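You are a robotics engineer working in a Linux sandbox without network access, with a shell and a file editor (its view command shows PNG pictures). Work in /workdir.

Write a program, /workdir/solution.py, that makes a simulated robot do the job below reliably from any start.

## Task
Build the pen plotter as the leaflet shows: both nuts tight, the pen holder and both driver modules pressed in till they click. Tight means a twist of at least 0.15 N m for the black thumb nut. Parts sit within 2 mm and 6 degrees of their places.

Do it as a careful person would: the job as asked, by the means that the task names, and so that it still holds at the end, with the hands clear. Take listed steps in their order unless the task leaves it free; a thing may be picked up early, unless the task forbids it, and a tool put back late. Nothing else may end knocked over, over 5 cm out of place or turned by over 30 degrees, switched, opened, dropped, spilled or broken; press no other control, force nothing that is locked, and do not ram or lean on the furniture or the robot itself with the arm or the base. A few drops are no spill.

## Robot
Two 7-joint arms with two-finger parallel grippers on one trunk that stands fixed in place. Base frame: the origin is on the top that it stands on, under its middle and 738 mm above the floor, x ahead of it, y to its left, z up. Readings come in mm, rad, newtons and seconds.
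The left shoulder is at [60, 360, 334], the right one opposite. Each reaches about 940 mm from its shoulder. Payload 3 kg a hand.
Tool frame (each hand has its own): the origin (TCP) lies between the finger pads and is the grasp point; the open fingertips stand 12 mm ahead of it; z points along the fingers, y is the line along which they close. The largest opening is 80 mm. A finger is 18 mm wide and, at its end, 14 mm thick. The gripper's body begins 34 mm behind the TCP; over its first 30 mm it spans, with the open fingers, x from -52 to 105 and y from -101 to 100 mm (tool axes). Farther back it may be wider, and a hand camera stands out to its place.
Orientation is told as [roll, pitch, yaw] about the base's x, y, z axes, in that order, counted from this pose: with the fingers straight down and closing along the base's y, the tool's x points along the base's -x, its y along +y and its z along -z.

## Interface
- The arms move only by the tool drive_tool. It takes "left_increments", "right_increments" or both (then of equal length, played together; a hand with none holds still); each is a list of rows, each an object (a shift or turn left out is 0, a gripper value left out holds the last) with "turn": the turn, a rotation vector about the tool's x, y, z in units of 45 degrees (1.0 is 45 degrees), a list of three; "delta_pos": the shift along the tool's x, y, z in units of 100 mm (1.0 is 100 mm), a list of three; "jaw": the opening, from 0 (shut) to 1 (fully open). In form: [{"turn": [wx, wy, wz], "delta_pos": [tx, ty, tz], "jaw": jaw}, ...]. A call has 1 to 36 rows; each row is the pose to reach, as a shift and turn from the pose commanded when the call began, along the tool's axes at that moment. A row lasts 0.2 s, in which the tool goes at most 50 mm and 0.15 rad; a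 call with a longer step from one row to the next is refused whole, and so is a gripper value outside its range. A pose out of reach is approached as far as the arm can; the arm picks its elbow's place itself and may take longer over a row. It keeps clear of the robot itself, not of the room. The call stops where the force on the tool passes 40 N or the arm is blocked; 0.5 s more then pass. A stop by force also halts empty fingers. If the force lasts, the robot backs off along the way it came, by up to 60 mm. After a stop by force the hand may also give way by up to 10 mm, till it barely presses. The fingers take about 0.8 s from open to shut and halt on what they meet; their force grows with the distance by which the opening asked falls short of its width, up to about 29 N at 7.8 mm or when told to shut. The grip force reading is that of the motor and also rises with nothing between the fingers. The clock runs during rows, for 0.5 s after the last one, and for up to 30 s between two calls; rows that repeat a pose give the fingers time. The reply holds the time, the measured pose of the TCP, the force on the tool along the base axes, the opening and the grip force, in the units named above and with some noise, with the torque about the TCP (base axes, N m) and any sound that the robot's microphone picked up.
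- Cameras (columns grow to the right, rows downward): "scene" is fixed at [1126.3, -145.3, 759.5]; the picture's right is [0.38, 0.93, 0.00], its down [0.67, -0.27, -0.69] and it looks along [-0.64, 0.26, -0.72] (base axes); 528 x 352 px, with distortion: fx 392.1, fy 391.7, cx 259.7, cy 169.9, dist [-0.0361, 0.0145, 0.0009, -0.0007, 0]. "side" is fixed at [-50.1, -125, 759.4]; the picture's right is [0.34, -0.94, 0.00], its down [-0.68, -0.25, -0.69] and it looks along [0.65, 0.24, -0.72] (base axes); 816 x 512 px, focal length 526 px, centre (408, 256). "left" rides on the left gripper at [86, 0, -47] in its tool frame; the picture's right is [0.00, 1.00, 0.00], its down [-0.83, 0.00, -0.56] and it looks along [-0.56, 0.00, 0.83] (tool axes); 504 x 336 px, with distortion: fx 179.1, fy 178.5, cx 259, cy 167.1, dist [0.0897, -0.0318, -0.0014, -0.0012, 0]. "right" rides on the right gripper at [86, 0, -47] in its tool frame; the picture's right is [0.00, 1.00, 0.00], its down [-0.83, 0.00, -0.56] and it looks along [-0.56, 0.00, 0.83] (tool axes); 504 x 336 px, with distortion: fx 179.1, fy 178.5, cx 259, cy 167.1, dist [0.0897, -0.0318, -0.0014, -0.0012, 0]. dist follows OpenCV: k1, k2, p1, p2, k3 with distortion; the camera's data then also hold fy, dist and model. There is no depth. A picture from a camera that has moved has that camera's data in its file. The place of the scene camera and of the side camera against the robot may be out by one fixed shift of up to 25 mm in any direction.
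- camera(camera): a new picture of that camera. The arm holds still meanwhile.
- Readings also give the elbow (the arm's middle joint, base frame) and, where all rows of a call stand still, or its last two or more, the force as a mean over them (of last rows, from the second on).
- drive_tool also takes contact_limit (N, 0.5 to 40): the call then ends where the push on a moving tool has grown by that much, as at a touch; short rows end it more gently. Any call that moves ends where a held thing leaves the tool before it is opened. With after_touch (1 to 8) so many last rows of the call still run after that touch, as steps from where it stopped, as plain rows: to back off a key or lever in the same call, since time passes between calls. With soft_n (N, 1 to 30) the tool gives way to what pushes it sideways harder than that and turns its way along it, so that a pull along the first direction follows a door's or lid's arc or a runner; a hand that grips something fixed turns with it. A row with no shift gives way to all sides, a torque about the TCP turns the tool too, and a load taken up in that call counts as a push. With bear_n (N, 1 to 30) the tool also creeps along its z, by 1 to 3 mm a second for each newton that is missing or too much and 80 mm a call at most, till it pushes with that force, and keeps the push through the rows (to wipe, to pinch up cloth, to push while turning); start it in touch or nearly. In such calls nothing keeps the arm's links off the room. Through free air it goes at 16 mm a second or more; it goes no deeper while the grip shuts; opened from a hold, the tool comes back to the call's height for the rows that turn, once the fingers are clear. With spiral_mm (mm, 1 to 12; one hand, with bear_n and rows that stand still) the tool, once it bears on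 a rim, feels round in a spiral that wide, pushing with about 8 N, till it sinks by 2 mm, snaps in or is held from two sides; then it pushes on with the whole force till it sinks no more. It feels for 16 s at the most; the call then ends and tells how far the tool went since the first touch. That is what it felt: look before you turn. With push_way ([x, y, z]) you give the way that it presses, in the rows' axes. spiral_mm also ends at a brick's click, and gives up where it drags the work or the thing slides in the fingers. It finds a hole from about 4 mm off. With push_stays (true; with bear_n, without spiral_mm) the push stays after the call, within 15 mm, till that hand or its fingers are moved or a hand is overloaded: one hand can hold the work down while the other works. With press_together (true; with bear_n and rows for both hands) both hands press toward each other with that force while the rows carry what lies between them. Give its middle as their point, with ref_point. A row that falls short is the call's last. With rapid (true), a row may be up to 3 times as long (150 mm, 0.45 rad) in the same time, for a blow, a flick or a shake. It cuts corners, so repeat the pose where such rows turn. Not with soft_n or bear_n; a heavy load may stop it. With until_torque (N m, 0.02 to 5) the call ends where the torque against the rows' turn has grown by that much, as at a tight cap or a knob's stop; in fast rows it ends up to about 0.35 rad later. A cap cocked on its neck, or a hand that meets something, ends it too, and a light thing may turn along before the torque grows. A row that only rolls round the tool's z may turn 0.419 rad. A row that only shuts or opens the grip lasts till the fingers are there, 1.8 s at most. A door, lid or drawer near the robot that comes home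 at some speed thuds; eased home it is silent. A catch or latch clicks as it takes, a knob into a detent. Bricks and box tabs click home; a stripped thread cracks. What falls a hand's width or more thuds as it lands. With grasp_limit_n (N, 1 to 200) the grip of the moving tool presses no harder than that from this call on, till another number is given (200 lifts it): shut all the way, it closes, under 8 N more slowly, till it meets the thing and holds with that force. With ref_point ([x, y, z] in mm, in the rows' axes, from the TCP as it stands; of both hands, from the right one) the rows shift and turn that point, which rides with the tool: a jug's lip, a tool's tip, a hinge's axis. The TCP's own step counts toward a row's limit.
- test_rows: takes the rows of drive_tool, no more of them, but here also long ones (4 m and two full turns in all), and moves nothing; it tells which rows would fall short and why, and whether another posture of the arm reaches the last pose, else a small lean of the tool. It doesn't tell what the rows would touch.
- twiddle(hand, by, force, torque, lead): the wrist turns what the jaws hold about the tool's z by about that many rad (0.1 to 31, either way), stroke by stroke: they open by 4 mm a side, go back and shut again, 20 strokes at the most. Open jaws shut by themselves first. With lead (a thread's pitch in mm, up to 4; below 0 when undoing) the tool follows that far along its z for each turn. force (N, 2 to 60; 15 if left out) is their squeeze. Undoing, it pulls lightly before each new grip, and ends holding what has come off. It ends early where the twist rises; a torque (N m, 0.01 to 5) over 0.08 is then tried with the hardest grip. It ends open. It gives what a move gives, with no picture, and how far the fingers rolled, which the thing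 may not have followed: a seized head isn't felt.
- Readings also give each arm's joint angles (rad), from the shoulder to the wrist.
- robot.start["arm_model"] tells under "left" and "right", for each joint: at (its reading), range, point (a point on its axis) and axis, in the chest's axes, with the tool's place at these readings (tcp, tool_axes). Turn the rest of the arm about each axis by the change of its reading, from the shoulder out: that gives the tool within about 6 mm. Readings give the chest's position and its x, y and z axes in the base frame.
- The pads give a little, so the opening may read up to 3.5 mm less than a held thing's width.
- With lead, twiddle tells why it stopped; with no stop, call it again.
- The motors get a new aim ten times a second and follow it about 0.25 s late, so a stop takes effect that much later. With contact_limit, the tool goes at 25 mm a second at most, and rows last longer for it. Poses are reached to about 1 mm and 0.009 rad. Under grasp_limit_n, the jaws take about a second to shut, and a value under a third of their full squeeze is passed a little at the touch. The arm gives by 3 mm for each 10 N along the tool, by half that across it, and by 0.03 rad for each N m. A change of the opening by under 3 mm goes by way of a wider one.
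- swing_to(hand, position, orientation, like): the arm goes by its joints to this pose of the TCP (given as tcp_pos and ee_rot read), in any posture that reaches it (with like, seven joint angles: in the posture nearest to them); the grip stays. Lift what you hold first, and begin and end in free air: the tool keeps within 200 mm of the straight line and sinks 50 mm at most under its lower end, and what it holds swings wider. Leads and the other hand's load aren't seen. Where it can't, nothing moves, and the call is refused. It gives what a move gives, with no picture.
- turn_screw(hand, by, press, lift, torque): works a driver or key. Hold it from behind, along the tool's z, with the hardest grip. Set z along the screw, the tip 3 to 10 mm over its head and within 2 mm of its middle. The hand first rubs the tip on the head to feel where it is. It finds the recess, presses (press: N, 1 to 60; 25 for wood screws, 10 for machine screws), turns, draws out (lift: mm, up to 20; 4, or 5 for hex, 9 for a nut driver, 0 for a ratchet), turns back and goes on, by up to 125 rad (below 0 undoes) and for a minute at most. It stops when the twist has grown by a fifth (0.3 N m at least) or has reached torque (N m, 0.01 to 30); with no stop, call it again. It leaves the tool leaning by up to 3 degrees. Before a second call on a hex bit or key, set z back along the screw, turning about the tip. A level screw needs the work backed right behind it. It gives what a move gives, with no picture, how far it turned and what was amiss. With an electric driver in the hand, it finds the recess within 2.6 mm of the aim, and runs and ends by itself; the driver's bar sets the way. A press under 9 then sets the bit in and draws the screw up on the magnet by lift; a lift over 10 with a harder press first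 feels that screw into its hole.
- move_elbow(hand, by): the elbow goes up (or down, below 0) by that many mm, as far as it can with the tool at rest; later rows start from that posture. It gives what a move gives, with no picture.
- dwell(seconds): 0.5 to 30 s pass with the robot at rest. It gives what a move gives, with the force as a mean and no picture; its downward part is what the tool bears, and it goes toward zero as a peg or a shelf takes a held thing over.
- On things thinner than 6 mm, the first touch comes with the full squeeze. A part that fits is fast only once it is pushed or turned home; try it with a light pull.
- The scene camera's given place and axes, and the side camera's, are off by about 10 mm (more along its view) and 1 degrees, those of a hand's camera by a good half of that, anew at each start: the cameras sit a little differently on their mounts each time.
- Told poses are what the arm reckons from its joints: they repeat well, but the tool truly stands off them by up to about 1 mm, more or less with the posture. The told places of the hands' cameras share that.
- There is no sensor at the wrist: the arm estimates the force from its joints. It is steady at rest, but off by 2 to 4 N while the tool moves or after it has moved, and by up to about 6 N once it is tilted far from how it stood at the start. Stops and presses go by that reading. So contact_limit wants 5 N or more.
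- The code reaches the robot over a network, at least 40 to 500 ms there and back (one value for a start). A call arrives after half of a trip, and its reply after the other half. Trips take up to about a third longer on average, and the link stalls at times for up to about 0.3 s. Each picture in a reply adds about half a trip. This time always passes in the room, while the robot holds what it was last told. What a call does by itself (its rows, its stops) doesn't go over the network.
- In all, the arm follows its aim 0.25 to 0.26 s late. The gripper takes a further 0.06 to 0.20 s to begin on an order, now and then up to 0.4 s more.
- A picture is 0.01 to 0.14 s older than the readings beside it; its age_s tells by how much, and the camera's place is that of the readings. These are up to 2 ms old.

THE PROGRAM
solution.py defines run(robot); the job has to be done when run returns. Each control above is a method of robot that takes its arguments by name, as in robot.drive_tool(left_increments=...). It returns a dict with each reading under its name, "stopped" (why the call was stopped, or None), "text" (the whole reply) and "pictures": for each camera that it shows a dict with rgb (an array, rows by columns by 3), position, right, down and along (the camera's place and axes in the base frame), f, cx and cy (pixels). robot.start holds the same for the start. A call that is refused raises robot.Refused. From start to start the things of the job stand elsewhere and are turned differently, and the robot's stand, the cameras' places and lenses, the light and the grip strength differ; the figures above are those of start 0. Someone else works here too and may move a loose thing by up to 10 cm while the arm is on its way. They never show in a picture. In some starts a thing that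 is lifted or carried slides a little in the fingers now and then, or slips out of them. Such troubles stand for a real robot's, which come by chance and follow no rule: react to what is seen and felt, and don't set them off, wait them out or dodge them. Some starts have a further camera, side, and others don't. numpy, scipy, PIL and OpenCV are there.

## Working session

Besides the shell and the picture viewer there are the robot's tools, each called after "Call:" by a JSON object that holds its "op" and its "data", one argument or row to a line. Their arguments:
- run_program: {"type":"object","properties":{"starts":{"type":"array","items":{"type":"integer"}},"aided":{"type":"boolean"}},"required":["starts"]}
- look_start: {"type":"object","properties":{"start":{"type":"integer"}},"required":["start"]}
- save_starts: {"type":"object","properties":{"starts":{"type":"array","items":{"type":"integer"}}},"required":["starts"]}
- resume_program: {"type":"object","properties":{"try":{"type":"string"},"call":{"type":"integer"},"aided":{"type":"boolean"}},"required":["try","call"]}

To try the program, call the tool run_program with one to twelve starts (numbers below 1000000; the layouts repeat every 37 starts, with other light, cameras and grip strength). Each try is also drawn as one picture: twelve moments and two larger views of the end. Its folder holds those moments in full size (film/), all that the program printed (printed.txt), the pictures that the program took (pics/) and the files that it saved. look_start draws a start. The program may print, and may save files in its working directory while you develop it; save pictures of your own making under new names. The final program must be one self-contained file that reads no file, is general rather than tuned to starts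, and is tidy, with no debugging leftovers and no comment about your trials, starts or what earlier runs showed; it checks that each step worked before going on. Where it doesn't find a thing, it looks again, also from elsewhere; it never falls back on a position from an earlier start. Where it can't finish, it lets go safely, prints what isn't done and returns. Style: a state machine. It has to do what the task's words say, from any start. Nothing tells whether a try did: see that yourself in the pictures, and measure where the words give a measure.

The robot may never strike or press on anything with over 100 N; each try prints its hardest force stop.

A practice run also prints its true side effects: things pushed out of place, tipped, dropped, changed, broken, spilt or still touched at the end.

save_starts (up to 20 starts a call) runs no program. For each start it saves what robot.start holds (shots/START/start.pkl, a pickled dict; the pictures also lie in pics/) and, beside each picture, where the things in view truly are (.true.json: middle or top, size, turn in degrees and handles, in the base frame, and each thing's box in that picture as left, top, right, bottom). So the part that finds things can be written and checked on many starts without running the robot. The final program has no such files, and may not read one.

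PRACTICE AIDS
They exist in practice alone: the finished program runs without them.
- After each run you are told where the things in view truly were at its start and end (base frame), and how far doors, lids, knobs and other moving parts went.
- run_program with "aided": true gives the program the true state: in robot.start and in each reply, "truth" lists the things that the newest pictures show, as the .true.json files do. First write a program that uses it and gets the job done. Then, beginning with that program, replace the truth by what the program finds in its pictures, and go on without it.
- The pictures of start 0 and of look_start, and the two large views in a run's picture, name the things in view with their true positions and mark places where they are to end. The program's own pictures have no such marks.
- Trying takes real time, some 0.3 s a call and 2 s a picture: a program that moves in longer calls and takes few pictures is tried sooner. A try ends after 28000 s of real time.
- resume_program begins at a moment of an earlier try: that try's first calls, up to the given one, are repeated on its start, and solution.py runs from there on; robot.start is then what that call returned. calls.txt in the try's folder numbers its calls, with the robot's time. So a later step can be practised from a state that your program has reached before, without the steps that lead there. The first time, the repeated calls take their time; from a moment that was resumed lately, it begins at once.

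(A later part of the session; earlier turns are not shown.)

View /workdir/v/see.png

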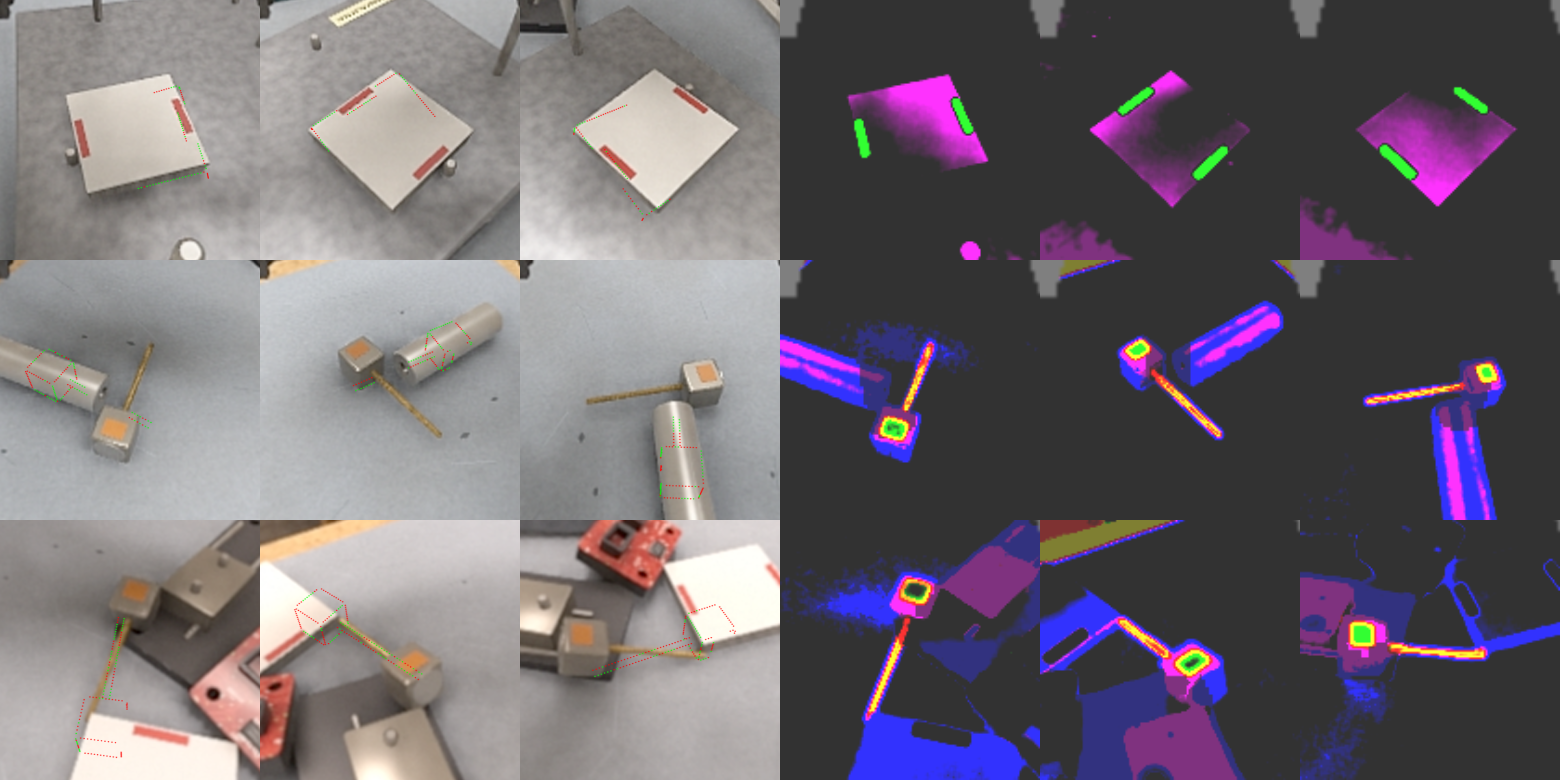

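```bash
cd /workdir; ls; ls src dev; wc -l src/*.py dev/hooks.py; cat build.sh; cat src/a_geometry.py src/b_shape.py
```

```text
__pycache__
build.sh
dev
pics
runs
shots
solution.py
src
src_v0
src_v1
start0
v
dev:
cam.py
cases.py
col.pkl
col.py
col2.pkl
col2.py
crop.py
det.py
droptest.py
ed.py
h1.py
h2.py
hooks.py
ik.py
j1.py
lg.sh
lib0.py
m1.pkl
m1.py
m2.py
m3.pkl
m3.py
m4.py
m5.pkl
m5.py
meas.py
mont.py
off.py
p2.py
p3.py
pl.py
q.py
see.py
sl.py
sliptest.py
sliptest2.py
sm.py
state.py
tape.py
truth.py
x1.py

src:
a_geometry.py
b_shape.py
c_parts.py
d_fit.py
e_arm.py
f_find.py
f_hunt.py
g_bench.py
h_plan.py
i_job.py
   90 src/a_geometry.py
  170 src/b_shape.py
  205 src/c_parts.py
  194 src/d_fit.py
  165 src/e_arm.py
  134 src/f_find.py
  156 src/f_hunt.py
  250 src/g_bench.py
  197 src/h_plan.py
  274 src/i_job.py
  110 dev/hooks.py
 1945 total
#!/bin/bash
# usage: build.sh [checkpoint]  -> development build
cd /workdir; cat src/*.py dev/hooks.py > solution.py; echo "RESUME = '$1'" >> solution.py; python3 -m py_compile solution.py
import itertools
from collections import Counter
from dataclasses import dataclass
from functools import cache, cached_property

import cv2
import numpy as np
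from scipy import ndimage
from scipy.spatial import ConvexHull, cKDTree
from scipy.spatial.transform import Rotation

# ----------------------------------------------------------------------------
# Poses: 4 x 4 matrices, lengths in mm, angles in degrees unless said otherwise
# ----------------------------------------------------------------------------

X, Y, Z = np.eye(3)
inv = np.linalg.inv
norm = np.linalg.norm


def frame(rotation, origin=(0, 0, 0)):
    T = np.eye(4)
    T[:3, :3], T[:3, 3] = rotation, origin
    return T


def pose(x=0, y=0, z=0, yaw=0, pitch=0, roll=0):
    return frame(Rotation.from_euler('xyz', [roll, pitch, yaw], degrees=True).as_matrix(), (x, y, z))


def from_twist(twist):
    """The pose of a shift (mm) followed by a rotation vector (rad)."""
    return frame(Rotation.from_rotvec(twist[3:]).as_matrix(), twist[:3])


def to_twist(T):
    return np.r_[T[:3, 3], Rotation.from_matrix(T[:3, :3]).as_rotvec()]


def apply(T, points):
    return np.asarray(points, float) @ T[:3, :3].T + T[:3, 3]


def shifted(T, shift):
    return frame(T[:3, :3], T[:3, 3] + shift)


def raised(T, height):
    return shifted(T, Z * height)


def yaw_of(T):
    return np.degrees(np.arctan2(T[1, 0], T[0, 0]))


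def lean_of(T):
    return np.degrees(np.arccos(np.clip(T[2, 2], -1, 1)))


def wrap(angle):
    return (angle + 180) % 360 - 180


def apart(A, B):
    """Distance and angle between two poses."""
    twist = to_twist(inv(A) @ B)
    return norm(twist[:3]), np.degrees(norm(twist[3:]))


def between(A, B, share):
    return A @ from_twist(to_twist(inv(A) @ B) * share)


def outside(hull, points):
    """About how far each point lies outside a convex hull; below 0 inside."""
    return (points @ hull.equations[:, :-1].T + hull.equations[:, -1]).max(-1)


def farthest_apart(points, count):
    chosen = [points[norm(points - points.mean(0), axis=1).argmax()]]
    while len(chosen) < count:
        chosen.append(points[cKDTree(chosen).query(points)[0].argmax()])
    return np.array(chosen)


def spread(shift, turn):
    """Standard deviations of a pose: three shifts (mm) and three turns (degrees)."""
    return np.r_[np.broadcast_to(shift, 3), np.radians(np.broadcast_to(turn, 3))]


# ----------------------------------------------------------------------------
# Shapes: coloured boxes and round bars, with the edges that a picture shows of them
# ----------------------------------------------------------------------------

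EDGE_STEP = 1.5


class Shape:
    def __init__(self):
        self.boxes, self.box_colours = np.zeros((0, 2, 3)), []
        self.bars, self.bar_colours = [], []
        self.marks = []
        self.points = np.zeros((0, 3))
        self.tangents = np.zeros((0, 3))

    def line(self, a, b, trim=1.5):
        a, b = np.array(a, float), np.array(b, float)
        length = norm(b - a)
        if length > 2 * trim + 1:
            steps = np.linspace(trim, length - trim, min(70, int(length / EDGE_STEP + 0.37)))
            self._add_edge(a + np.outer(steps / length, b - a), (b - a) / length)
        return self

    def rectangle(self, x, y, z, width, depth):
        corners = [(x + i * width / 2, y + j * depth / 2, z) for i, j in ((-1, -1), (1, -1), (1, 1), (-1, 1))]
        for k in range(4):
            self.line(corners[k - 1], corners[k])
        return self

    def circle(self, x, y, z, diameter):
        angles = np.linspace(0, 2 * np.pi, max(16, int(np.pi * diameter / EDGE_STEP)), endpoint=False)
        cos, sin, nil = np.cos(angles), np.sin(angles), 0 * angles
        self._add_edge(np.c_[cos, sin, nil] * diameter / 2 + (x, y, z), np.c_[-sin, cos, nil])
        return self

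    def solid(self, colour, x, y, foot, top, width, depth):
        """A box without edges."""
        corners = [(x - width / 2, y - depth / 2, foot), (x + width / 2, y + depth / 2, top)]
        self.boxes = np.concatenate([self.boxes, [corners]])
        self.box_colours.append(colour)
        return self

    def block(self, colour, x, y, foot, top, width, depth, foot_edge=True):
        self.solid(colour, x, y, foot, top, width, depth).rectangle(x, y, top, width, depth)
        for i, j in itertools.product((-0.5, 0.5), repeat=2):
            self.line((x + i * width, y + j * depth, foot), (x + i * width, y + j * depth, top), 2)
        return self.rectangle(x, y, foot, width, depth) if foot_edge else self

    def pocket(self, colour, x, y, foot, top, width, depth, wall, mouth=1.3):
        """Four walls round a hollow whose visible rim lies `mouth` under their top."""
        for side in (-1, 1):
            self.solid(colour, x + side * (width - wall) / 2, y, foot, top - mouth, wall, depth)
            self.solid(colour, x, y + side * (depth - wall) / 2, foot, top - mouth, width, wall)
            self.solid(colour, x + side * (width - 1) / 2, y, foot, top, 1, depth)
            self.solid(colour, x, y + side * (depth - 1) / 2, foot, top, width, 1)
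        self.rectangle(x, y, top - mouth, width - 2 * wall, depth - 2 * wall)
        return self.rectangle(x, y, top, width, depth).rectangle(x, y, foot, width, depth)

    def bar(self, colour, start, axis, length, diameter, flanks=True):
        """A cylinder from `start` along the axis with that index."""
        self.bars.append((np.array(start, float), axis, length, diameter / 2, flanks))
        self.bar_colours.append(colour)
        return self

    def drum(self, colour, foot, top, diameter):
        self.circle(0, 0, foot, diameter).circle(0, 0, top, diameter)
        return self.bar(colour, (0, 0, foot), 2, top - foot, diameter)

    def label(self, colour, x, y, z, width, depth):
        self.marks.append((colour, np.array([x, y, z]), np.array([width / 2, depth / 2, 0.1]), np.inf))
        return self.rectangle(x, y, z, width, depth)

    def hole(self, x, y, z, diameter):
        self.marks.append(('black', np.array([x, y, z]), np.array([diameter / 2, diameter / 2, 0.1]), 2))
        return self.circle(x, y, z, diameter)

    def _add_edge(self, points, tangents):
        self.points = np.vstack([self.points, points])
        self.tangents = np.vstack([self.tangents, np.broadcast_to(tangents, points.shape)])

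    def edges(self, eye):
        """Points and tangents of all edges, the flanks of the bars as seen from `eye` included."""
        points, tangents = [self.points], [self.tangents]
        for start, axis, length, radius, flanks in self.bars:
            along = np.eye(3)[axis]
            toward = (eye - start) * (1 - along)
            distance = norm(toward)
            if not flanks or distance < radius + 2:
                continue
            toward /= distance
            cos = radius / distance
            steps = np.linspace(1, length - 1, max(2, int(length / EDGE_STEP + 0.37)))
            for side in (-1, 1):
                flank = radius * (cos * toward + side * np.sqrt(1 - cos * cos) * np.cross(along, toward))
                points.append(start + flank + np.outer(steps, along))
                tangents.append(np.tile(along, (len(steps), 1)))
        return np.vstack(points), np.vstack(tangents)

    def depths(self, eye, rays, margin=0.0):
        """For each solid and ray from `eye`, the multiple of the ray at which it enters, or infinity."""
        rays = np.where(np.abs(rays) < 1e-9, 1e-9, rays)
        enter, leave = np.zeros((len(self.boxes), len(rays))), np.inf
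        for k in range(3):
            a = (self.boxes[:, :1, k] - margin - eye[k]) / rays[:, k]
            b = (self.boxes[:, 1:, k] + margin - eye[k]) / rays[:, k]
            enter, leave = np.maximum(enter, np.minimum(a, b)), np.minimum(leave, np.maximum(a, b))
        depths = [np.where((0 < enter) & (enter < leave), enter, np.inf)]
        for start, axis, length, radius, _ in self.bars:
            across = [k for k in range(3) if k != axis]
            offset, flat = (eye - start)[across], rays[:, across]
            square = (flat * flat).sum(1)
            middle = -(flat @ offset) / square
            half = np.sqrt(np.maximum(middle ** 2 - (offset @ offset - (radius + margin) ** 2) / square, 0))
            a = (start[axis] - margin - eye[axis]) / rays[:, axis]
            b = (start[axis] + length + margin - eye[axis]) / rays[:, axis]
            enter, leave = np.maximum(middle - half, np.minimum(a, b)), np.minimum(middle + half, np.maximum(a, b))
            depths.append(np.where((0 < enter) & (enter < leave), enter, np.inf))
        return np.vstack(depths)

    def hides(self, eye, points, margin):
        """Which of the points are hidden from `eye` by this shape, grown by `margin`."""
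        rays = points - eye
        return self.depths(eye, rays, margin).min(0) < 1 - max(0.5, 3 * margin) / norm(rays, axis=1)

    def paint(self, eye, rays):
        """For each ray the index of the colour that it meets (-1 for none), and its depth."""
        depths = self.depths(eye, rays)
        depth = depths.min(0)
        hit = np.flatnonzero(np.isfinite(depth))
        colours = np.full(len(rays), -1)
        palette = np.array([COLOURS.index(colour) for colour in self.box_colours + self.bar_colours])
        colours[hit] = palette[depths[:, hit].argmin(0)]
        points = eye + rays[hit] * depth[hit, None]
        for colour, middle, half, order in self.marks:
            colours[hit[norm((points - middle) / half, order, axis=1) < 1]] = COLOURS.index(colour)
        return colours, depth

    def cloud(self, step):
        """Points all over the shape's solids, about `step` apart."""
        def run(low, high):
            return np.linspace(low, high, int((high - low) / step) + 2)
        points = []
        for low, high in self.boxes:
            grid = np.stack(np.meshgrid(*map(run, low, high)), -1).reshape(-1, 3)
            points.append(grid[((grid == low) | (grid == high)).any(1)])
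        for start, axis, length, radius, _ in self.bars:
            angles = np.linspace(0, 2 * np.pi, max(8, int(7 * radius / step)), endpoint=False)
            ring = np.roll(np.c_[0 * angles, np.cos(angles), np.sin(angles)], axis, 1) * radius
            points += [start + ring + k * np.eye(3)[axis] for k in run(0, length)]
        return np.vstack(points)

    @cached_property
    def probes(self):
        """A few hundred points spread through the shape's outline, to sample its colours by."""
        points = self.cloud(np.ptp(self.cloud(50), axis=0).max() / 50)
        points = points[np.random.default_rng(0).permutation(len(points))[:300]]
        return points + 0.06 * (points.mean(0) - points)

    def centre_of_mass(self):
        masses = [np.prod(high - low) for low, high in self.boxes]
        masses += [np.pi * radius ** 2 * length for _, _, length, radius, _ in self.bars]
        middles = [*self.boxes.mean(1)] + [start + np.eye(3)[axis] * length / 2 for start, axis, length, *_ in self.bars]
        return np.average(middles, 0, masses)

    def distances(self, points):
        """How far each point lies outside the shape's boxes; below 0 inside."""
        outside = np.maximum(self.boxes[:, None, 0] - points, points - self.boxes[:, None, 1])
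        return (norm(np.maximum(outside, 0), axis=2) + np.minimum(outside.max(2), 0)).min(0)
```

```bash
cd /workdir; cat src/c_parts.py
```

```text
# ----------------------------------------------------------------------------
# The kit. Each part's frame has x to the right, y to the back and z up from its foot,
# as the part sits in the plotter; the base's origin lies on its top face.
# ----------------------------------------------------------------------------

# Each colour as ranges of warmth, greenness and brightness: logarithms, counted from the mat's.
TONES = {
    'mat': ((-0.04, 0.025), (-0.02, 0.02), (-0.6, 0.3)),
    'steel': ((0.05, 0.14), (-0.04, 0.02), (-0.55, 0.5)),
    'grey': ((0.05, 0.3), (-0.01, 0.04), (-0.9, 0.5)),
    'slate': ((-0.1, 0.2), (-0.04, 0.1), (-3, -0.45)),
    'black': ((-0.4, 1.8), (-0.3, 0.5), (-3, -0.85)),
    'plug': ((-0.1, 0.3), (-0.08, 0.1), (-3, -0.35)),
    'white': ((0, 0.18), (-0.04, 0.03), (0.27, 0.9)),
    'paper': ((0.11, 0.24), (-0.02, 0.04), (-0.7, 0.5)),
    'cream': ((0.23, 0.5), (0.045, 0.12), (-0.3, 0.5)),
    'teal': ((-0.7, -0.15), (0.06, 0.35), (-1.4, 0.2)),
    'red': ((0.3, 1.4), (-0.5, -0.09), (-1.3, 0.3)),
    'yellow': ((0.85, 2.3), (0.22, 0.8), (-1.4, 0.4)),
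    'purple': ((-0.5, 0.25), (-0.8, -0.2), (-1.6, 0.2)),
    'blue': ((-1.5, -0.35), (-0.25, 0.02), (-1.4, 0.1)),
    'orange': ((0.45, 1.3), (-0.04, 0.11), (-0.6, 0.4)),
    'brass': ((0.2, 0.9), (0, 0.16), (-0.9, 0.2)),
    'wood': ((0.42, 0.9), (0.01, 0.12), (-1.1, 0.3)),
    'table': ((0.25, 1.1), (0, 0.16), (-1.1, 0.5)),
}
TONE_SOFTNESS = (0.025, 0.025, 0.15)
COLOURS = list(TONES)
MAT_TOP = 2.0
STUDS = ((-88, 30), (88, 30))


def base_shape():
    shape = Shape().block('steel', 0, 0, -12, -1, 212, 170).label('cream', -71, -70.9, -1, 60.4, 11.2)
    for x, y in ((-18, 57), (-18, -57), (44, -66.4), (88, -66.4)):
        shape.bar('steel', (x, y, 0), 2, 6, 5.2)
    for x, y in STUDS:
        shape.bar('steel', (x, y, 0), 2, 82, 5.8)
    return shape


def sled_shape():
    shape = Shape().block('slate', 0, 0, 0, 7.7, 56, 130).hole(-18, 57, 7.7, 6.6).hole(-18, -57, 7.7, 6.6)
    shape.hole(-18, 57, 0, 6.6).hole(-18, -57, 0, 6.6)
    shape.pocket('slate', 14, 48, 7.7, 13.7, 25, 25, 3).block('grey', -6, -18, 7.7, 21.6, 30, 40, False)
    shape.bar('grey', (-23, -48, 9.3), 1, 96, 3, False).bar('grey', (3, -48, 9.3), 1, 84, 3, False)
    return shape.bar('grey', (-6, -6, 21.6), 2, 5, 5).bar('grey', (-6, -30, 21.6), 2, 5, 5)


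def motor_shape():
    shape = Shape().block('grey', 0, 0, 0.4, 17.3, 16.9, 16.9).label('orange', 0, 2, 17.3, 10.1, 8.2)
    return shape.bar('brass', (0, -59, 10), 1, 50, 2.9)


def bed_shape():
    shape = Shape().block('white', 0, 0, 0, 8.9, 58, 58)
    return shape.label('red', 0, 26, 8.9, 22, 4).label('red', 0, -26, 8.9, 22, 4)


def controller_shape():
    shape = Shape().block('red', 0, 0, 0, 8.8, 58, 42).hole(-22, -14, 8.8, 6).hole(22, -14, 8.8, 6)
    shape.hole(-22, -14, 0, 6).hole(22, -14, 0, 6)
    return shape.pocket('black', -14, 6, 8.8, 15.7, 19.2, 12.2, 2.3).pocket('black', 14, 6, 8.8, 15.7, 19.2, 12.2, 2.3)


def module_shape():
    shape = Shape().block('plug', 0, 0, 0, 7.3, 14, 7).block('purple', 0, 0, 7.3, 11.2, 20, 15)
    for k in range(-2, 3):
        shape.block('purple', 3.17 * k, 0, 11.2, 21, 1.4, 13, False)
    return shape


def spacer_shape():
    return Shape().drum('grey', 0, 63.8, 19.8).hole(0, 0, 63.8, 6.4).hole(0, 0, 0, 6.4)


def gantry_shape():
    shape = Shape().block('teal', 0, 0, 0, 9.8, 202, 36).hole(-88, 0, 9.8, 6.7).hole(88, 0, 9.8, 6.7)
    shape.hole(-88, 0, 0, 6.7).hole(88, 0, 0, 6.7)
    shape.pocket('slate', 46, 5, 9.8, 15.8, 25, 25, 3).pocket('slate', -6, -6, 9.8, 19.8, 20, 14, 2.9)
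    return shape.bar('grey', (-69, 14, 11.5), 0, 97, 3, False)


def nut_shape():
    shape = Shape().drum('slate', 5.3, 14.5, 24.2).hole(0, 0, 14.5, 6.2)
    return shape.bar('slate', (0, 0, 0), 2, 5.3, 13, False).circle(0, 0, 0, 12.6).hole(0, 0, 0, 6.6)


def holder_shape():
    shape = Shape().block('yellow', 0, 0, 10, 24, 22, 60).block('yellow', 0, 23, 0, 10, 14, 8)
    return shape.hole(0, -19, 24, 10.5).hole(0, -19, 10, 10.5)


def pen_shape():
    shape = Shape().bar('blue', (0, 0, 8), 2, 55, 9.5).bar('blue', (0, 0, 0), 2, 8, 4, False)
    return shape.bar('blue', (0, 0, 63), 2, 29, 14.6).circle(0, 0, 63, 14.6).bar('blue', (0, 0, 92), 2, 3, 9, False)


def rack_shape():
    return Shape().block('wood', 0, 0, 0, 16, 100, 160).block('wood', 28, 29, 16, 40, 26, 26)


def leaflet_shape():
    return Shape().block('paper', 0, 148.5, -3, 0, 420, 297, False)


def hand_shape(gap):
    """The gripper in its tool frame; the first four boxes are the fingers."""
    shape = Shape()
    for side in (-1, 1):
        shape.solid('black', 0, side * (gap / 2 + 7), -6, 12, 19, 14)
        shape.solid('grey', 0, side * (gap / 2 + 13), -34, -6, 23, 26)
    shape.solid('grey', 0, 0, -60, -34, 44, 204).solid('grey', 0, 0, -126, -60, 54, 208)
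    shape.solid('grey', 0, 0, -126, -55, 66, 90).solid('grey', 0, 22, -170, -115, 88, 132)
    shape.solid('black', -40.5, 0, -84, -43, 25, 38)
    return shape.solid('black', 87.5, 0, -84, -46, 37, 26).solid('black', 52.5, 0, -98, -62, 55, 12)


@dataclass
class Pinch:
    """Where the fingers may take a part: closing along its x or y, their tips one of `floors` above its foot."""
    across: str
    width: float
    floors: tuple
    height: float
    shifts: tuple = (0,)
    cost: float = 0
    centre: tuple = (0, 0)


class Kind:
    """A sort of part. `rest` is how it lies as supplied, and it looks the same after a turn by `symmetry`."""

    def __init__(self, name, shape, rest, symmetry, pinches=()):
        self.name, self.shape, self.rest, self.symmetry, self.pinches = name, shape, rest, symmetry, pinches
        self.size = np.ptp(shape.cloud(50), axis=0).max()
        self.cloud = shape.cloud(np.clip(self.size / 40, 3, 8))
        self.middle = (self.cloud.min(0) + self.cloud.max(0)) / 2
        self.balance = shape.centre_of_mass()
        self.hull = ConvexHull(self.cloud)
        turns = [pose(roll=180)] if symmetry == ROUND else [pose(roll=180), pose(pitch=180), pose(yaw=180)]
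        turns += [pose(pitch=90), pose(pitch=-90)] * (name in ('motor', 'module'))
        self.flips = [pose(*self.middle) @ turn @ pose(*-self.middle) for turn in turns]

    def settle(self, downs):
        """For directions of gravity in the part's frame, those that hold once it has toppled to rest."""
        normals = self.hull.equations[:, :3]
        heights = -normals @ self.balance - self.hull.equations[:, 3]
        for _ in range(8):
            downs = normals[(downs @ (normals.T / heights)).argmax(1)]
        return downs


ROUND = 0
ON_MAT = pose(z=MAT_TOP)
BASE = Kind('base', base_shape(), pose(z=18), 360)
RACK = Kind('rack', rack_shape(), ON_MAT, 360)
LEAFLET = Kind('leaflet', leaflet_shape(), pose(z=4, roll=62.5), 360)
SLED = Kind('sled', sled_shape(), ON_MAT, 360, [
    Pinch('x', 56, (1.5, 3.5), 5, (-8, -16, 0, -24)), Pinch('y', 40, (12, 15), 17, cost=3, centre=(-6, -18))])
MOTOR = Kind('motor', motor_shape(), ON_MAT, 360, [
    Pinch('x', 18, (7.5, 10.5), 12, (-1,)), Pinch('y', 18, (12.7,), 15, cost=6)])
BED = Kind('bed', bed_shape(), ON_MAT, 180, [
    Pinch('x', 58, (1.5, 4), 5, (0, -8, 8)), Pinch('y', 58, (1.5, 4), 5, (0, -8, 8))])
CONTROLLER = Kind('controller', controller_shape(), ON_MAT, 360, [
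    Pinch('y', 42, (1.5, 4), 5, (0, -6, -12, -16)), Pinch('x', 58, (1.5, 4), 5, (0, -6, 6))])
MODULE = Kind('module', module_shape(), pose(z=11), 180, [Pinch('x', 14, (13.5,), 17), Pinch('y', 13, (13.2,), 17)])
SPACER = Kind('spacer', spacer_shape(), ON_MAT, ROUND, [Pinch('y', 20, (46,), 55)])
GANTRY = Kind('gantry', gantry_shape(), ON_MAT, 360, [Pinch('y', 36, (1.5, 4.5), 6, (2, -8, 12))])
NUT = Kind('nut', nut_shape(), ON_MAT, ROUND, [Pinch('y', 24, (3,), 10)])
HOLDER = Kind('holder', holder_shape(), pose(z=8), 360, [
    Pinch('x', 22, (12, 16), 19, (14, 0, 20)), Pinch('y', 60, (12, 15, 17.5), 19, (0, -4))])
PEN = Kind('pen', pen_shape(), pose(z=8), ROUND, [Pinch('y', 15, (70,), 80)])
RACK_DEPTH = {MODULE: 8, HOLDER: 11, PEN: 36}


@dataclass
class Step:
    """A step of the leaflet: a part goes `stroke` mm down onto its `seat` in the frame of an earlier step's part."""
    name: str
    kind: Kind
    parent: str
    seat: np.ndarray
    stroke: float
    fastening: str = None


STEPS = [
    Step('sled', SLED, 'base', pose(), 6),
    Step('sled motor', MOTOR, 'sled', pose(14, 48, 8), 6),
    Step('paper bed', BED, 'sled', pose(-6, -18, 22), 6),
    Step('controller', CONTROLLER, 'base', pose(66, -52.4), 6),
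    Step('right module', MODULE, 'controller', pose(14, 6, 9), 7, 'click'),
    Step('left module', MODULE, 'controller', pose(-14, 6, 9), 7, 'click'),
    Step('left spacer', SPACER, 'base', pose(*STUDS[0]), 82),
    Step('right spacer', SPACER, 'base', pose(*STUDS[1]), 82),
    Step('gantry', GANTRY, 'base', pose(0, 30, 64), 18),
    Step('left nut', NUT, 'base', pose(*STUDS[0], 74), 8, 'screw'),
    Step('right nut', NUT, 'base', pose(*STUDS[1], 74), 8, 'screw'),
    Step('gantry motor', MOTOR, 'gantry', pose(46, 5, 10, -90), 6),
    Step('pen holder', HOLDER, 'gantry', pose(-6, -29, 10), 10, 'click'),
    Step('pen', PEN, 'pen holder', pose(0, -19, -39), 63),
]
```

```bash
cd /workdir; cat src/d_fit.py src/e_arm.py
```

```text
# ----------------------------------------------------------------------------
# Measuring: shapes are fitted to the edges in the pictures
# ----------------------------------------------------------------------------

PIXEL_SPREAD = 1.0
LEAST_EDGE = 5.0


class Unknown:
    """A pose that is being estimated, with its prior; a spread of 0 holds that axis fixed."""

    def __init__(self, prior, deviations, start=None):
        self.prior = prior.copy()
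        self.T = (prior if start is None else start).copy()
        self.deviations = np.maximum(deviations, 1e-6)
        self.error = self.deviations


def chained(links):
    """The product of a chain of poses and unknowns, and the frame of each unknown in it."""
    T, frames = np.eye(4), []
    for link in links:
        T = T @ (link.T if isinstance(link, Unknown) else link)
        if isinstance(link, Unknown):
            frames.append((link, T))
    return T, frames


class View:
    """A picture, its lens, and the chain of poses that leads to its camera."""

    def __init__(self, picture):
        self.rgb = picture['rgb'].astype(np.float32)
        self.height, self.width = self.rgb.shape[:2]
        self.focal = np.array([picture['f'], picture.get('fy', picture['f'])])
        self.centre = np.array([picture['cx'], picture['cy']])
        self.distortion = np.array(picture.get('dist', np.zeros(5)), float)
        axes = np.column_stack([picture['right'], picture['down'], picture['along']])
        self.told = frame(Rotation.from_matrix(axes).as_matrix(), picture['position'])
        self.links = [self.told]
        self.hand = self.slack = None
        self.blockers = []
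        self.tones = self.likeness = self.free = None

    @property
    def camera(self):
        return chained(self.links)[0]

    def pixels(self, points):
        """Pixel of each point (camera frame), and whether it lies in the picture."""
        depth = np.maximum(points[..., 2], 1e-3)
        x, y = points[..., 0] / depth, points[..., 1] / depth
        k1, k2, p1, p2, k3 = self.distortion
        r2 = np.minimum(x * x + y * y, 3.0)
        radial = 1 + r2 * (k1 + r2 * (k2 + r2 * k3))
        bent = np.stack([x * radial + 2 * p1 * x * y + p2 * (r2 + 2 * x * x),
                         y * radial + p1 * (r2 + 2 * y * y) + 2 * p2 * x * y], -1)
        uv = bent * self.focal + self.centre
        inside = (r2 < 3.0) & (uv > 4).all(-1) & (uv < (self.width - 5, self.height - 5)).all(-1)
        return uv, inside

    def rays(self, step):
        """The ray (camera frame) through the middle of each square of `step` pixels, row by row."""
        lens = np.array([[self.focal[0], 0, self.centre[0]], [0, self.focal[1], self.centre[1]], [0, 0, 1]])
        pixels = np.dstack(np.meshgrid(np.arange(0, self.width, step), np.arange(0, self.height, step)))
        rays = cv2.undistortPoints(pixels.reshape(-1, 1, 2) + (step - 1) / 2, lens, self.distortion)[:, 0]
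        return np.c_[rays, np.ones(len(rays))]

    def project(self, points):
        return self.pixels(apply(inv(self.camera), points))

    def sample(self, image, uv, method=cv2.INTER_LINEAR):
        uv = np.clip(uv, -1e3, 1e4).astype(np.float32)
        return cv2.remap(image, uv[..., 0], uv[..., 1], method, borderMode=cv2.BORDER_REPLICATE)


class Sight:
    """One shape, placed by a chain of poses, in one view; `others` (shape, chain) may hide it."""

    def __init__(self, view, shape, links, others=()):
        self.view, self.shape, self.links, self.others = view, shape, links, list(others)

    def to_camera(self):
        return inv(self.view.camera) @ chained(self.links)[0]

    def hidden(self, eye, points):
        """Which points of this shape lie behind other shapes."""
        hidden, T = np.zeros(len(points), bool), chained(self.links)[0]
        for shape, links in self.others + self.view.blockers:
            N = inv(chained(links)[0]) @ T
            hidden |= shape.hides(apply(N, eye), apply(N, points), 0.4)
        return hidden

    def choose_edges(self):
        """Keeps the edge points that the view shows, clear of each other."""
        M = self.to_camera()
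        eye = inv(M)[:3, 3]
        points, tangents = self.shape.edges(eye)
        uv, inside = self.view.pixels(apply(M, points))
        way = self.view.pixels(apply(M, points + 0.2 * tangents))[0] - uv
        keep = np.flatnonzero(inside & (norm(way, axis=1) > 0.04))
        keep = keep[~self.shape.hides(eye, points[keep], -0.15)]
        keep = keep[~self.hidden(eye, points[keep])]
        uv, way = uv[keep], way[keep] / norm(way[keep], axis=1)[:, None]
        normals = np.c_[-way[:, 1], way[:, 0]]
        clear = np.ones(len(keep), bool)
        if len(keep):
            i, j = cKDTree(uv).query_pairs(3.0, output_type='ndarray').T
            gap = np.abs(((uv[j] - uv[i]) * normals[i]).sum(1))
            crowded = (gap > 0.6) & (gap < 2.2) & (np.abs((way[i] * way[j]).sum(1)) > 0.95)
            clear[np.r_[i[crowded], j[crowded]]] = False
        self.chosen = keep[clear]
        self.points, self.normals = points[self.chosen], normals[clear]

    def match(self, reach):
        """Finds for each edge point the picture's edge within `reach` pixels across it."""
        self.choose_edges()
        self.found, self.strength = np.zeros((0, 2)), np.zeros(0)
        if not len(self.points):
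            return
        uv = self.view.pixels(apply(self.to_camera(), self.points))[0]
        steps = np.arange(-reach - 1, reach + 1.01, 0.5)
        across = uv[:, None] + steps[:, None] * self.normals[:, None]
        along = self.normals[:, None, ::-1] * (1, -1)
        profile = sum(self.view.sample(self.view.rgb, across + k * along, cv2.INTER_CUBIC) for k in (-1, 0, 1)) / 3
        slope = norm(profile[:, 2:] - profile[:, :-2], axis=2)
        left, middle, right = slope[:, :-2], slope[:, 1:-1], slope[:, 2:]
        steps = steps[2:-2]
        merit = np.sqrt(middle) * ((middle >= left) & (middle > right)) * np.exp(-(steps / reach) ** 2)
        best = np.arange(len(uv)), merit.argmax(1)
        fine = 0.25 * (right - left)[best] / np.maximum((2 * middle - left - right)[best], 1e-3)
        self.found = uv + (steps[best[1]] + np.clip(fine, -0.25, 0.25))[:, None] * self.normals
        self.strength = np.where(merit[best] > 0, middle[best], 0)

    def misfit(self, points=None):
        uv = self.view.pixels(apply(self.to_camera(), self.points if points is None else points))[0]
        return ((uv - self.found) * self.normals).sum(1)

    def weights(self, misfit, scale):
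        trust = np.clip((self.strength - LEAST_EDGE) / (3 * LEAST_EDGE), 0, 1)
        return trust / (1 + (misfit / scale) ** 2) ** 2 / PIXEL_SPREAD ** 2

    def gradients(self):
        """The misfit, and its derivative by the twist of each unknown that takes part."""
        T, movers = chained(self.links)
        misfit = self.misfit()
        slope = np.stack([self.misfit(self.points + 0.01 * axis) - misfit for axis in np.eye(3)], 1) / 0.01
        derivatives = []
        for sign, frames in ((1, movers), (-1, chained(self.view.links)[1])):
            for unknown, F in frames:
                N = inv(F) @ T
                g = sign * slope @ N[:3, :3].T
                derivatives.append((unknown, np.hstack([g, np.cross(apply(N, self.points), g)])))
        return misfit, derivatives

    def agreeing(self):
        """The number of edge points that lie on an edge of the picture."""
        return int(((np.abs(self.misfit()) < 0.8) & (self.strength > LEAST_EDGE)).sum()) if len(self.points) else 0


def agreement(sights):
    """The share of edge points that agree; it tends to a half where there are few of them."""
    return (sum(s.agreeing() for s in sights) + 2) / (sum(len(s.points) for s in sights) + 4)


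def fit(sights, unknowns, reaches=(5, 3, 2, 1.5)):
    """Robust least squares over the unknowns; gives the share of edge points that agree."""
    slot = {id(u): slice(6 * k, 6 * k + 6) for k, u in enumerate(unknowns)}
    deviations = np.concatenate([u.deviations for u in unknowns])
    for reach in reaches:
        for sight in sights:
            sight.match(reach)
        for scale in (0.8 * reach, 0.5 * reach, 0.4 * reach):
            H = np.eye(len(deviations))
            b = np.concatenate([to_twist(inv(u.T) @ u.prior) for u in unknowns]) / deviations
            for sight in sights:
                if len(sight.points):
                    misfit, derivatives = sight.gradients()
                    J = np.zeros((len(misfit), len(deviations)))
                    for unknown, derivative in derivatives:
                        if id(unknown) in slot:
                            J[:, slot[id(unknown)]] += derivative * unknown.deviations
                    weighted = J.T * sight.weights(misfit, scale)
                    H += weighted @ J
                    b -= weighted @ misfit
            step = np.linalg.solve(H, b) * deviations
            for u in unknowns:
                u.T = u.T @ from_twist(step[slot[id(u)]])
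    errors = np.sqrt(np.diag(inv(H))) * deviations
    for u in unknowns:
        u.error = errors[slot[id(u)]]
    return agreement(sights)


# ----------------------------------------------------------------------------
# The arms
# ----------------------------------------------------------------------------

DOWN = frame(np.diag([-1.0, 1.0, -1.0]))
CAMERA = frame(np.column_stack([(0, 1, 0), (-0.82646, 0, -0.56299), (-0.56299, 0, 0.82646)]), (86, 0, -47))
WRIST = (0, 0, -207)
FULL_OPEN = 80.0
MOST_ROWS = 36
LIMIT_MARGIN = 0.08
ELBOW_OUT = 1.17
TOUCH = 6.0


class Trouble(Exception):
    """A step didn't go as planned; the state machine decides what to do about it."""


def hand_pose(x, y, z, yaw=0, pitch=0):
    """A tool pose, counted from fingers down; a positive pitch lifts the hand's camera."""
    return pose(x, y, z, yaw, pitch) @ DOWN


def camera_at(x, y, z, yaw, pitch):
    """The tool pose that puts the hand's camera at a place."""
    tool = hand_pose(x, y, z, yaw, pitch)
    return shifted(tool, -tool[:3, :3] @ CAMERA[:3, 3])


def heading_of(tool):
    return np.degrees(np.arctan2(-tool[0, 1], tool[1, 1]))


class Arm:
    def __init__(self, robot, side):
        self.robot, self.side = robot, side
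        model = robot.start['arm_model'][side]
        chest = frame(np.array(robot.start['chest axes']).T, robot.start['chest position'])
        self.model_joints = np.array(model['at'])
        self.limits = np.array(model['range'])
        self.model_points = apply(chest, model['point'])
        self.model_axes = np.array([chest[:3, :3] @ axis / norm(axis) for axis in np.array(model['axis'])])
        self.model_tool = chest @ frame(Rotation.from_matrix(np.array(model['tool_axes']).T).as_matrix(), model['tcp'])
        self.shoulder = self.model_points[0]
        self.sense = np.sign(self.model_axes[0, 2])
        self.mount = Unknown(np.eye(4), spread((6, 6, 9), 0.7))
        self.calibrated = False
        self.load = self.load_gap = None
        self.read(robot.start)

    def read(self, reply, aim=None):
        """Takes in a reply; rows count from the pose last commanded, which `self.aim` keeps track of."""
        def reading(name):
            return np.array(reply[f'{self.side}_{name}'], float)
        self.tool = frame(Rotation.from_euler('xyz', reading('ee_rot')).as_matrix(), reading('tcp_pos')) @ DOWN
        self.joints, self.force = reading('joint angles'), reading('ft_force')
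        self.torque, self.gap = reading('wrist_torque'), float(reading('finger_gap'))
        self.aim = self.tool if aim is None or apart(aim, self.tool)[0] > 2 else between(aim, self.tool, 0.3)
        return reply

    def kinematics(self, joints):
        """The tool's pose, and a point and the direction of each joint's axis."""
        turns = Rotation.from_rotvec(self.model_axes * (joints - self.model_joints)[:, None]).as_matrix()
        T, points, axes = np.eye(4), [], []
        for turn, point, axis in zip(turns, self.model_points, self.model_axes):
            points.append(apply(T, point))
            axes.append(T[:3, :3] @ axis)
            T = T @ frame(turn, point - turn @ point)
        return T @ self.model_tool, np.array(points), np.array(axes)

    def elbow_side(self, points):
        """How far the elbow stands out of the upright plane through shoulder and wrist, and that plane's normal."""
        normal = np.cross(Z, points[5] - self.shoulder)
        normal *= np.sign(self.shoulder[1]) / norm(normal)
        return (points[3] - self.shoulder) @ normal, normal

    def bearing(self, tool):
        wrist = apply(tool, WRIST) - self.shoulder
        return np.degrees(np.arctan2(wrist[1], wrist[0]))

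    def heading(self, tool):
        """The hand's heading, in that turn of the wrist which lies within its range."""
        middle = self.bearing(tool) - self.sense * np.degrees(self.limits[6].mean())
        return middle + wrap(heading_of(tool) - middle)

    def posture(self, tool, seed=None):
        """Joint angles that reach a pose with the elbow as upright as may be, or None."""
        if norm(apply(tool, WRIST) - self.shoulder) > 810:
            return None
        low, high = self.limits[:, 0] + LIMIT_MARGIN, self.limits[:, 1] - LIMIT_MARGIN
        if seed is None:
            bearing = self.bearing(tool)
            seed = np.radians([self.sense * bearing, 23, 0, 115, 0, 43, self.sense * (bearing - self.heading(tool))])
        joints = np.clip(seed, low, high)
        for _ in range(40):
            reached, points, axes = self.kinematics(joints)
            side, normal = self.elbow_side(points)
            turn = Rotation.from_matrix(tool[:3, :3] @ reached[:3, :3].T).as_rotvec()
            error = np.r_[tool[:3, 3] - reached[:3, 3], 200 * turn, -0.02 * side]
            elbow = np.cross(axes, points[3] - points) @ normal * (np.arange(7) < 3)
            J = np.vstack([np.cross(axes, reached[:3, 3] - points).T, 200 * axes.T, 0.02 * elbow])
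            pull = J.T @ error
            J = J * ~(((joints <= low) & (pull < 0)) | ((joints >= high) & (pull > 0)))
            step = np.linalg.solve(J.T @ J + (4 + norm(error[:6])) * np.eye(7), J.T @ error)
            step *= min(1, 0.4 / (np.abs(step).max() + 1e-9))
            joints = np.clip(joints + step, low, high)
            if np.abs(step).max() < 2e-3:
                break
        distance, angle = apart(self.kinematics(joints)[0], tool)
        tucked_in = abs(side) < 30 and points[3, 1] / self.shoulder[1] < ELBOW_OUT
        return joints if distance < 1.5 and angle < 0.7 and tucked_in and 0.52 < joints[3] < 2.88 else None

    def lift_elbow(self):
        """Brings the elbow back to the upright posture that the plans count on, if it has drifted."""
        if abs(self.elbow_side(self.kinematics(self.joints)[1])[0]) > 50 and self.posture(self.tool) is not None:
            self.read(self.robot.move_elbow(hand=self.side, by=200))

    def line(self, start, goal, step):
        """Poses `step` mm apart from `start` to `goal`, turning the way round that the wrist allows."""
        headings = self.heading(start), self.heading(goal)
        tilts = [pose(yaw=-heading) @ frame(T[:3, :3]) for heading, T in zip(headings, (start, goal))]
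        angle = abs(headings[1] - headings[0]) + apart(*tilts)[1]
        count = max(1, int(np.ceil(apart(start, goal)[0] / step)), int(np.ceil(angle / min(7, step / 3))))
        return [pose(*(start[:3, 3] + share * (goal - start)[:3, 3]), np.interp(share, (0, 1), headings))
                @ between(*tilts, share) for share in np.arange(1, count + 1) / count]

    def increments(self, poses, opening=None):
        jaw = {} if opening is None else {'jaw': float(np.clip(opening / FULL_OPEN, 0, 1))}
        return {f'{self.side}_increments': [
            {'delta_pos': (twist[:3] / 100).tolist(), 'turn': (twist[3:] / (np.pi / 4)).tolist(), **jaw}
            for twist in (to_twist(inv(self.aim) @ T) for T in poses)]}

    def drive(self, poses, opening=None, **options):
        """Plays the poses as rows, in as many calls as it takes, and gives the reply of the last call."""
        while True:
            count = next((k for k, T in enumerate(poses[:MOST_ROWS]) if k and apart(self.aim, T)[1] > 160), MOST_ROWS)
            batch, poses = poses[:count], poses[count:]
            reply = self.robot.drive_tool(**self.increments(batch, opening), **options)
            self.read(reply, None if reply['stopped'] else batch[-1])
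            if not poses or reply['stopped'] or apart(self.tool, batch[-1])[0] > 8:
                return reply

    def move(self, *goals, step=30, opening=None, **options):
        """Goes through the goals by straight lines, or raises Trouble."""
        poses = [T for start, goal in zip((self.aim,) + goals, goals) for T in self.line(start, goal, step)]
        came = [self.aim] + poses
        reply = self.drive(poses + poses[-1:], opening, **options)
        if reply['stopped']:
            reached = int(np.argmin([sum(apart(self.tool, T)) for T in came]))
            self.drive(self.line(self.aim, came[max(0, reached - 2)], 15))
            raise Trouble(f'the {self.side} arm met something: {reply["stopped"]}')
        if 2 < apart(self.tool, goals[-1])[0] < 15:
            self.drive(self.line(self.aim, goals[-1], step) + poses[-1:])
        distance, angle = apart(self.tool, goals[-1])
        if distance > 4 or angle > 2:
            raise Trouble(f'the {self.side} hand did not arrive')

    def feel(self, goal, step, limit=TOUCH):
        """Goes toward the goal until it touches something, and tells whether it did."""
        return bool(self.drive(self.line(self.aim, goal, step), contact_limit=limit)['stopped'])

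    def set_opening(self, opening):
        self.drive([self.aim], opening)
```

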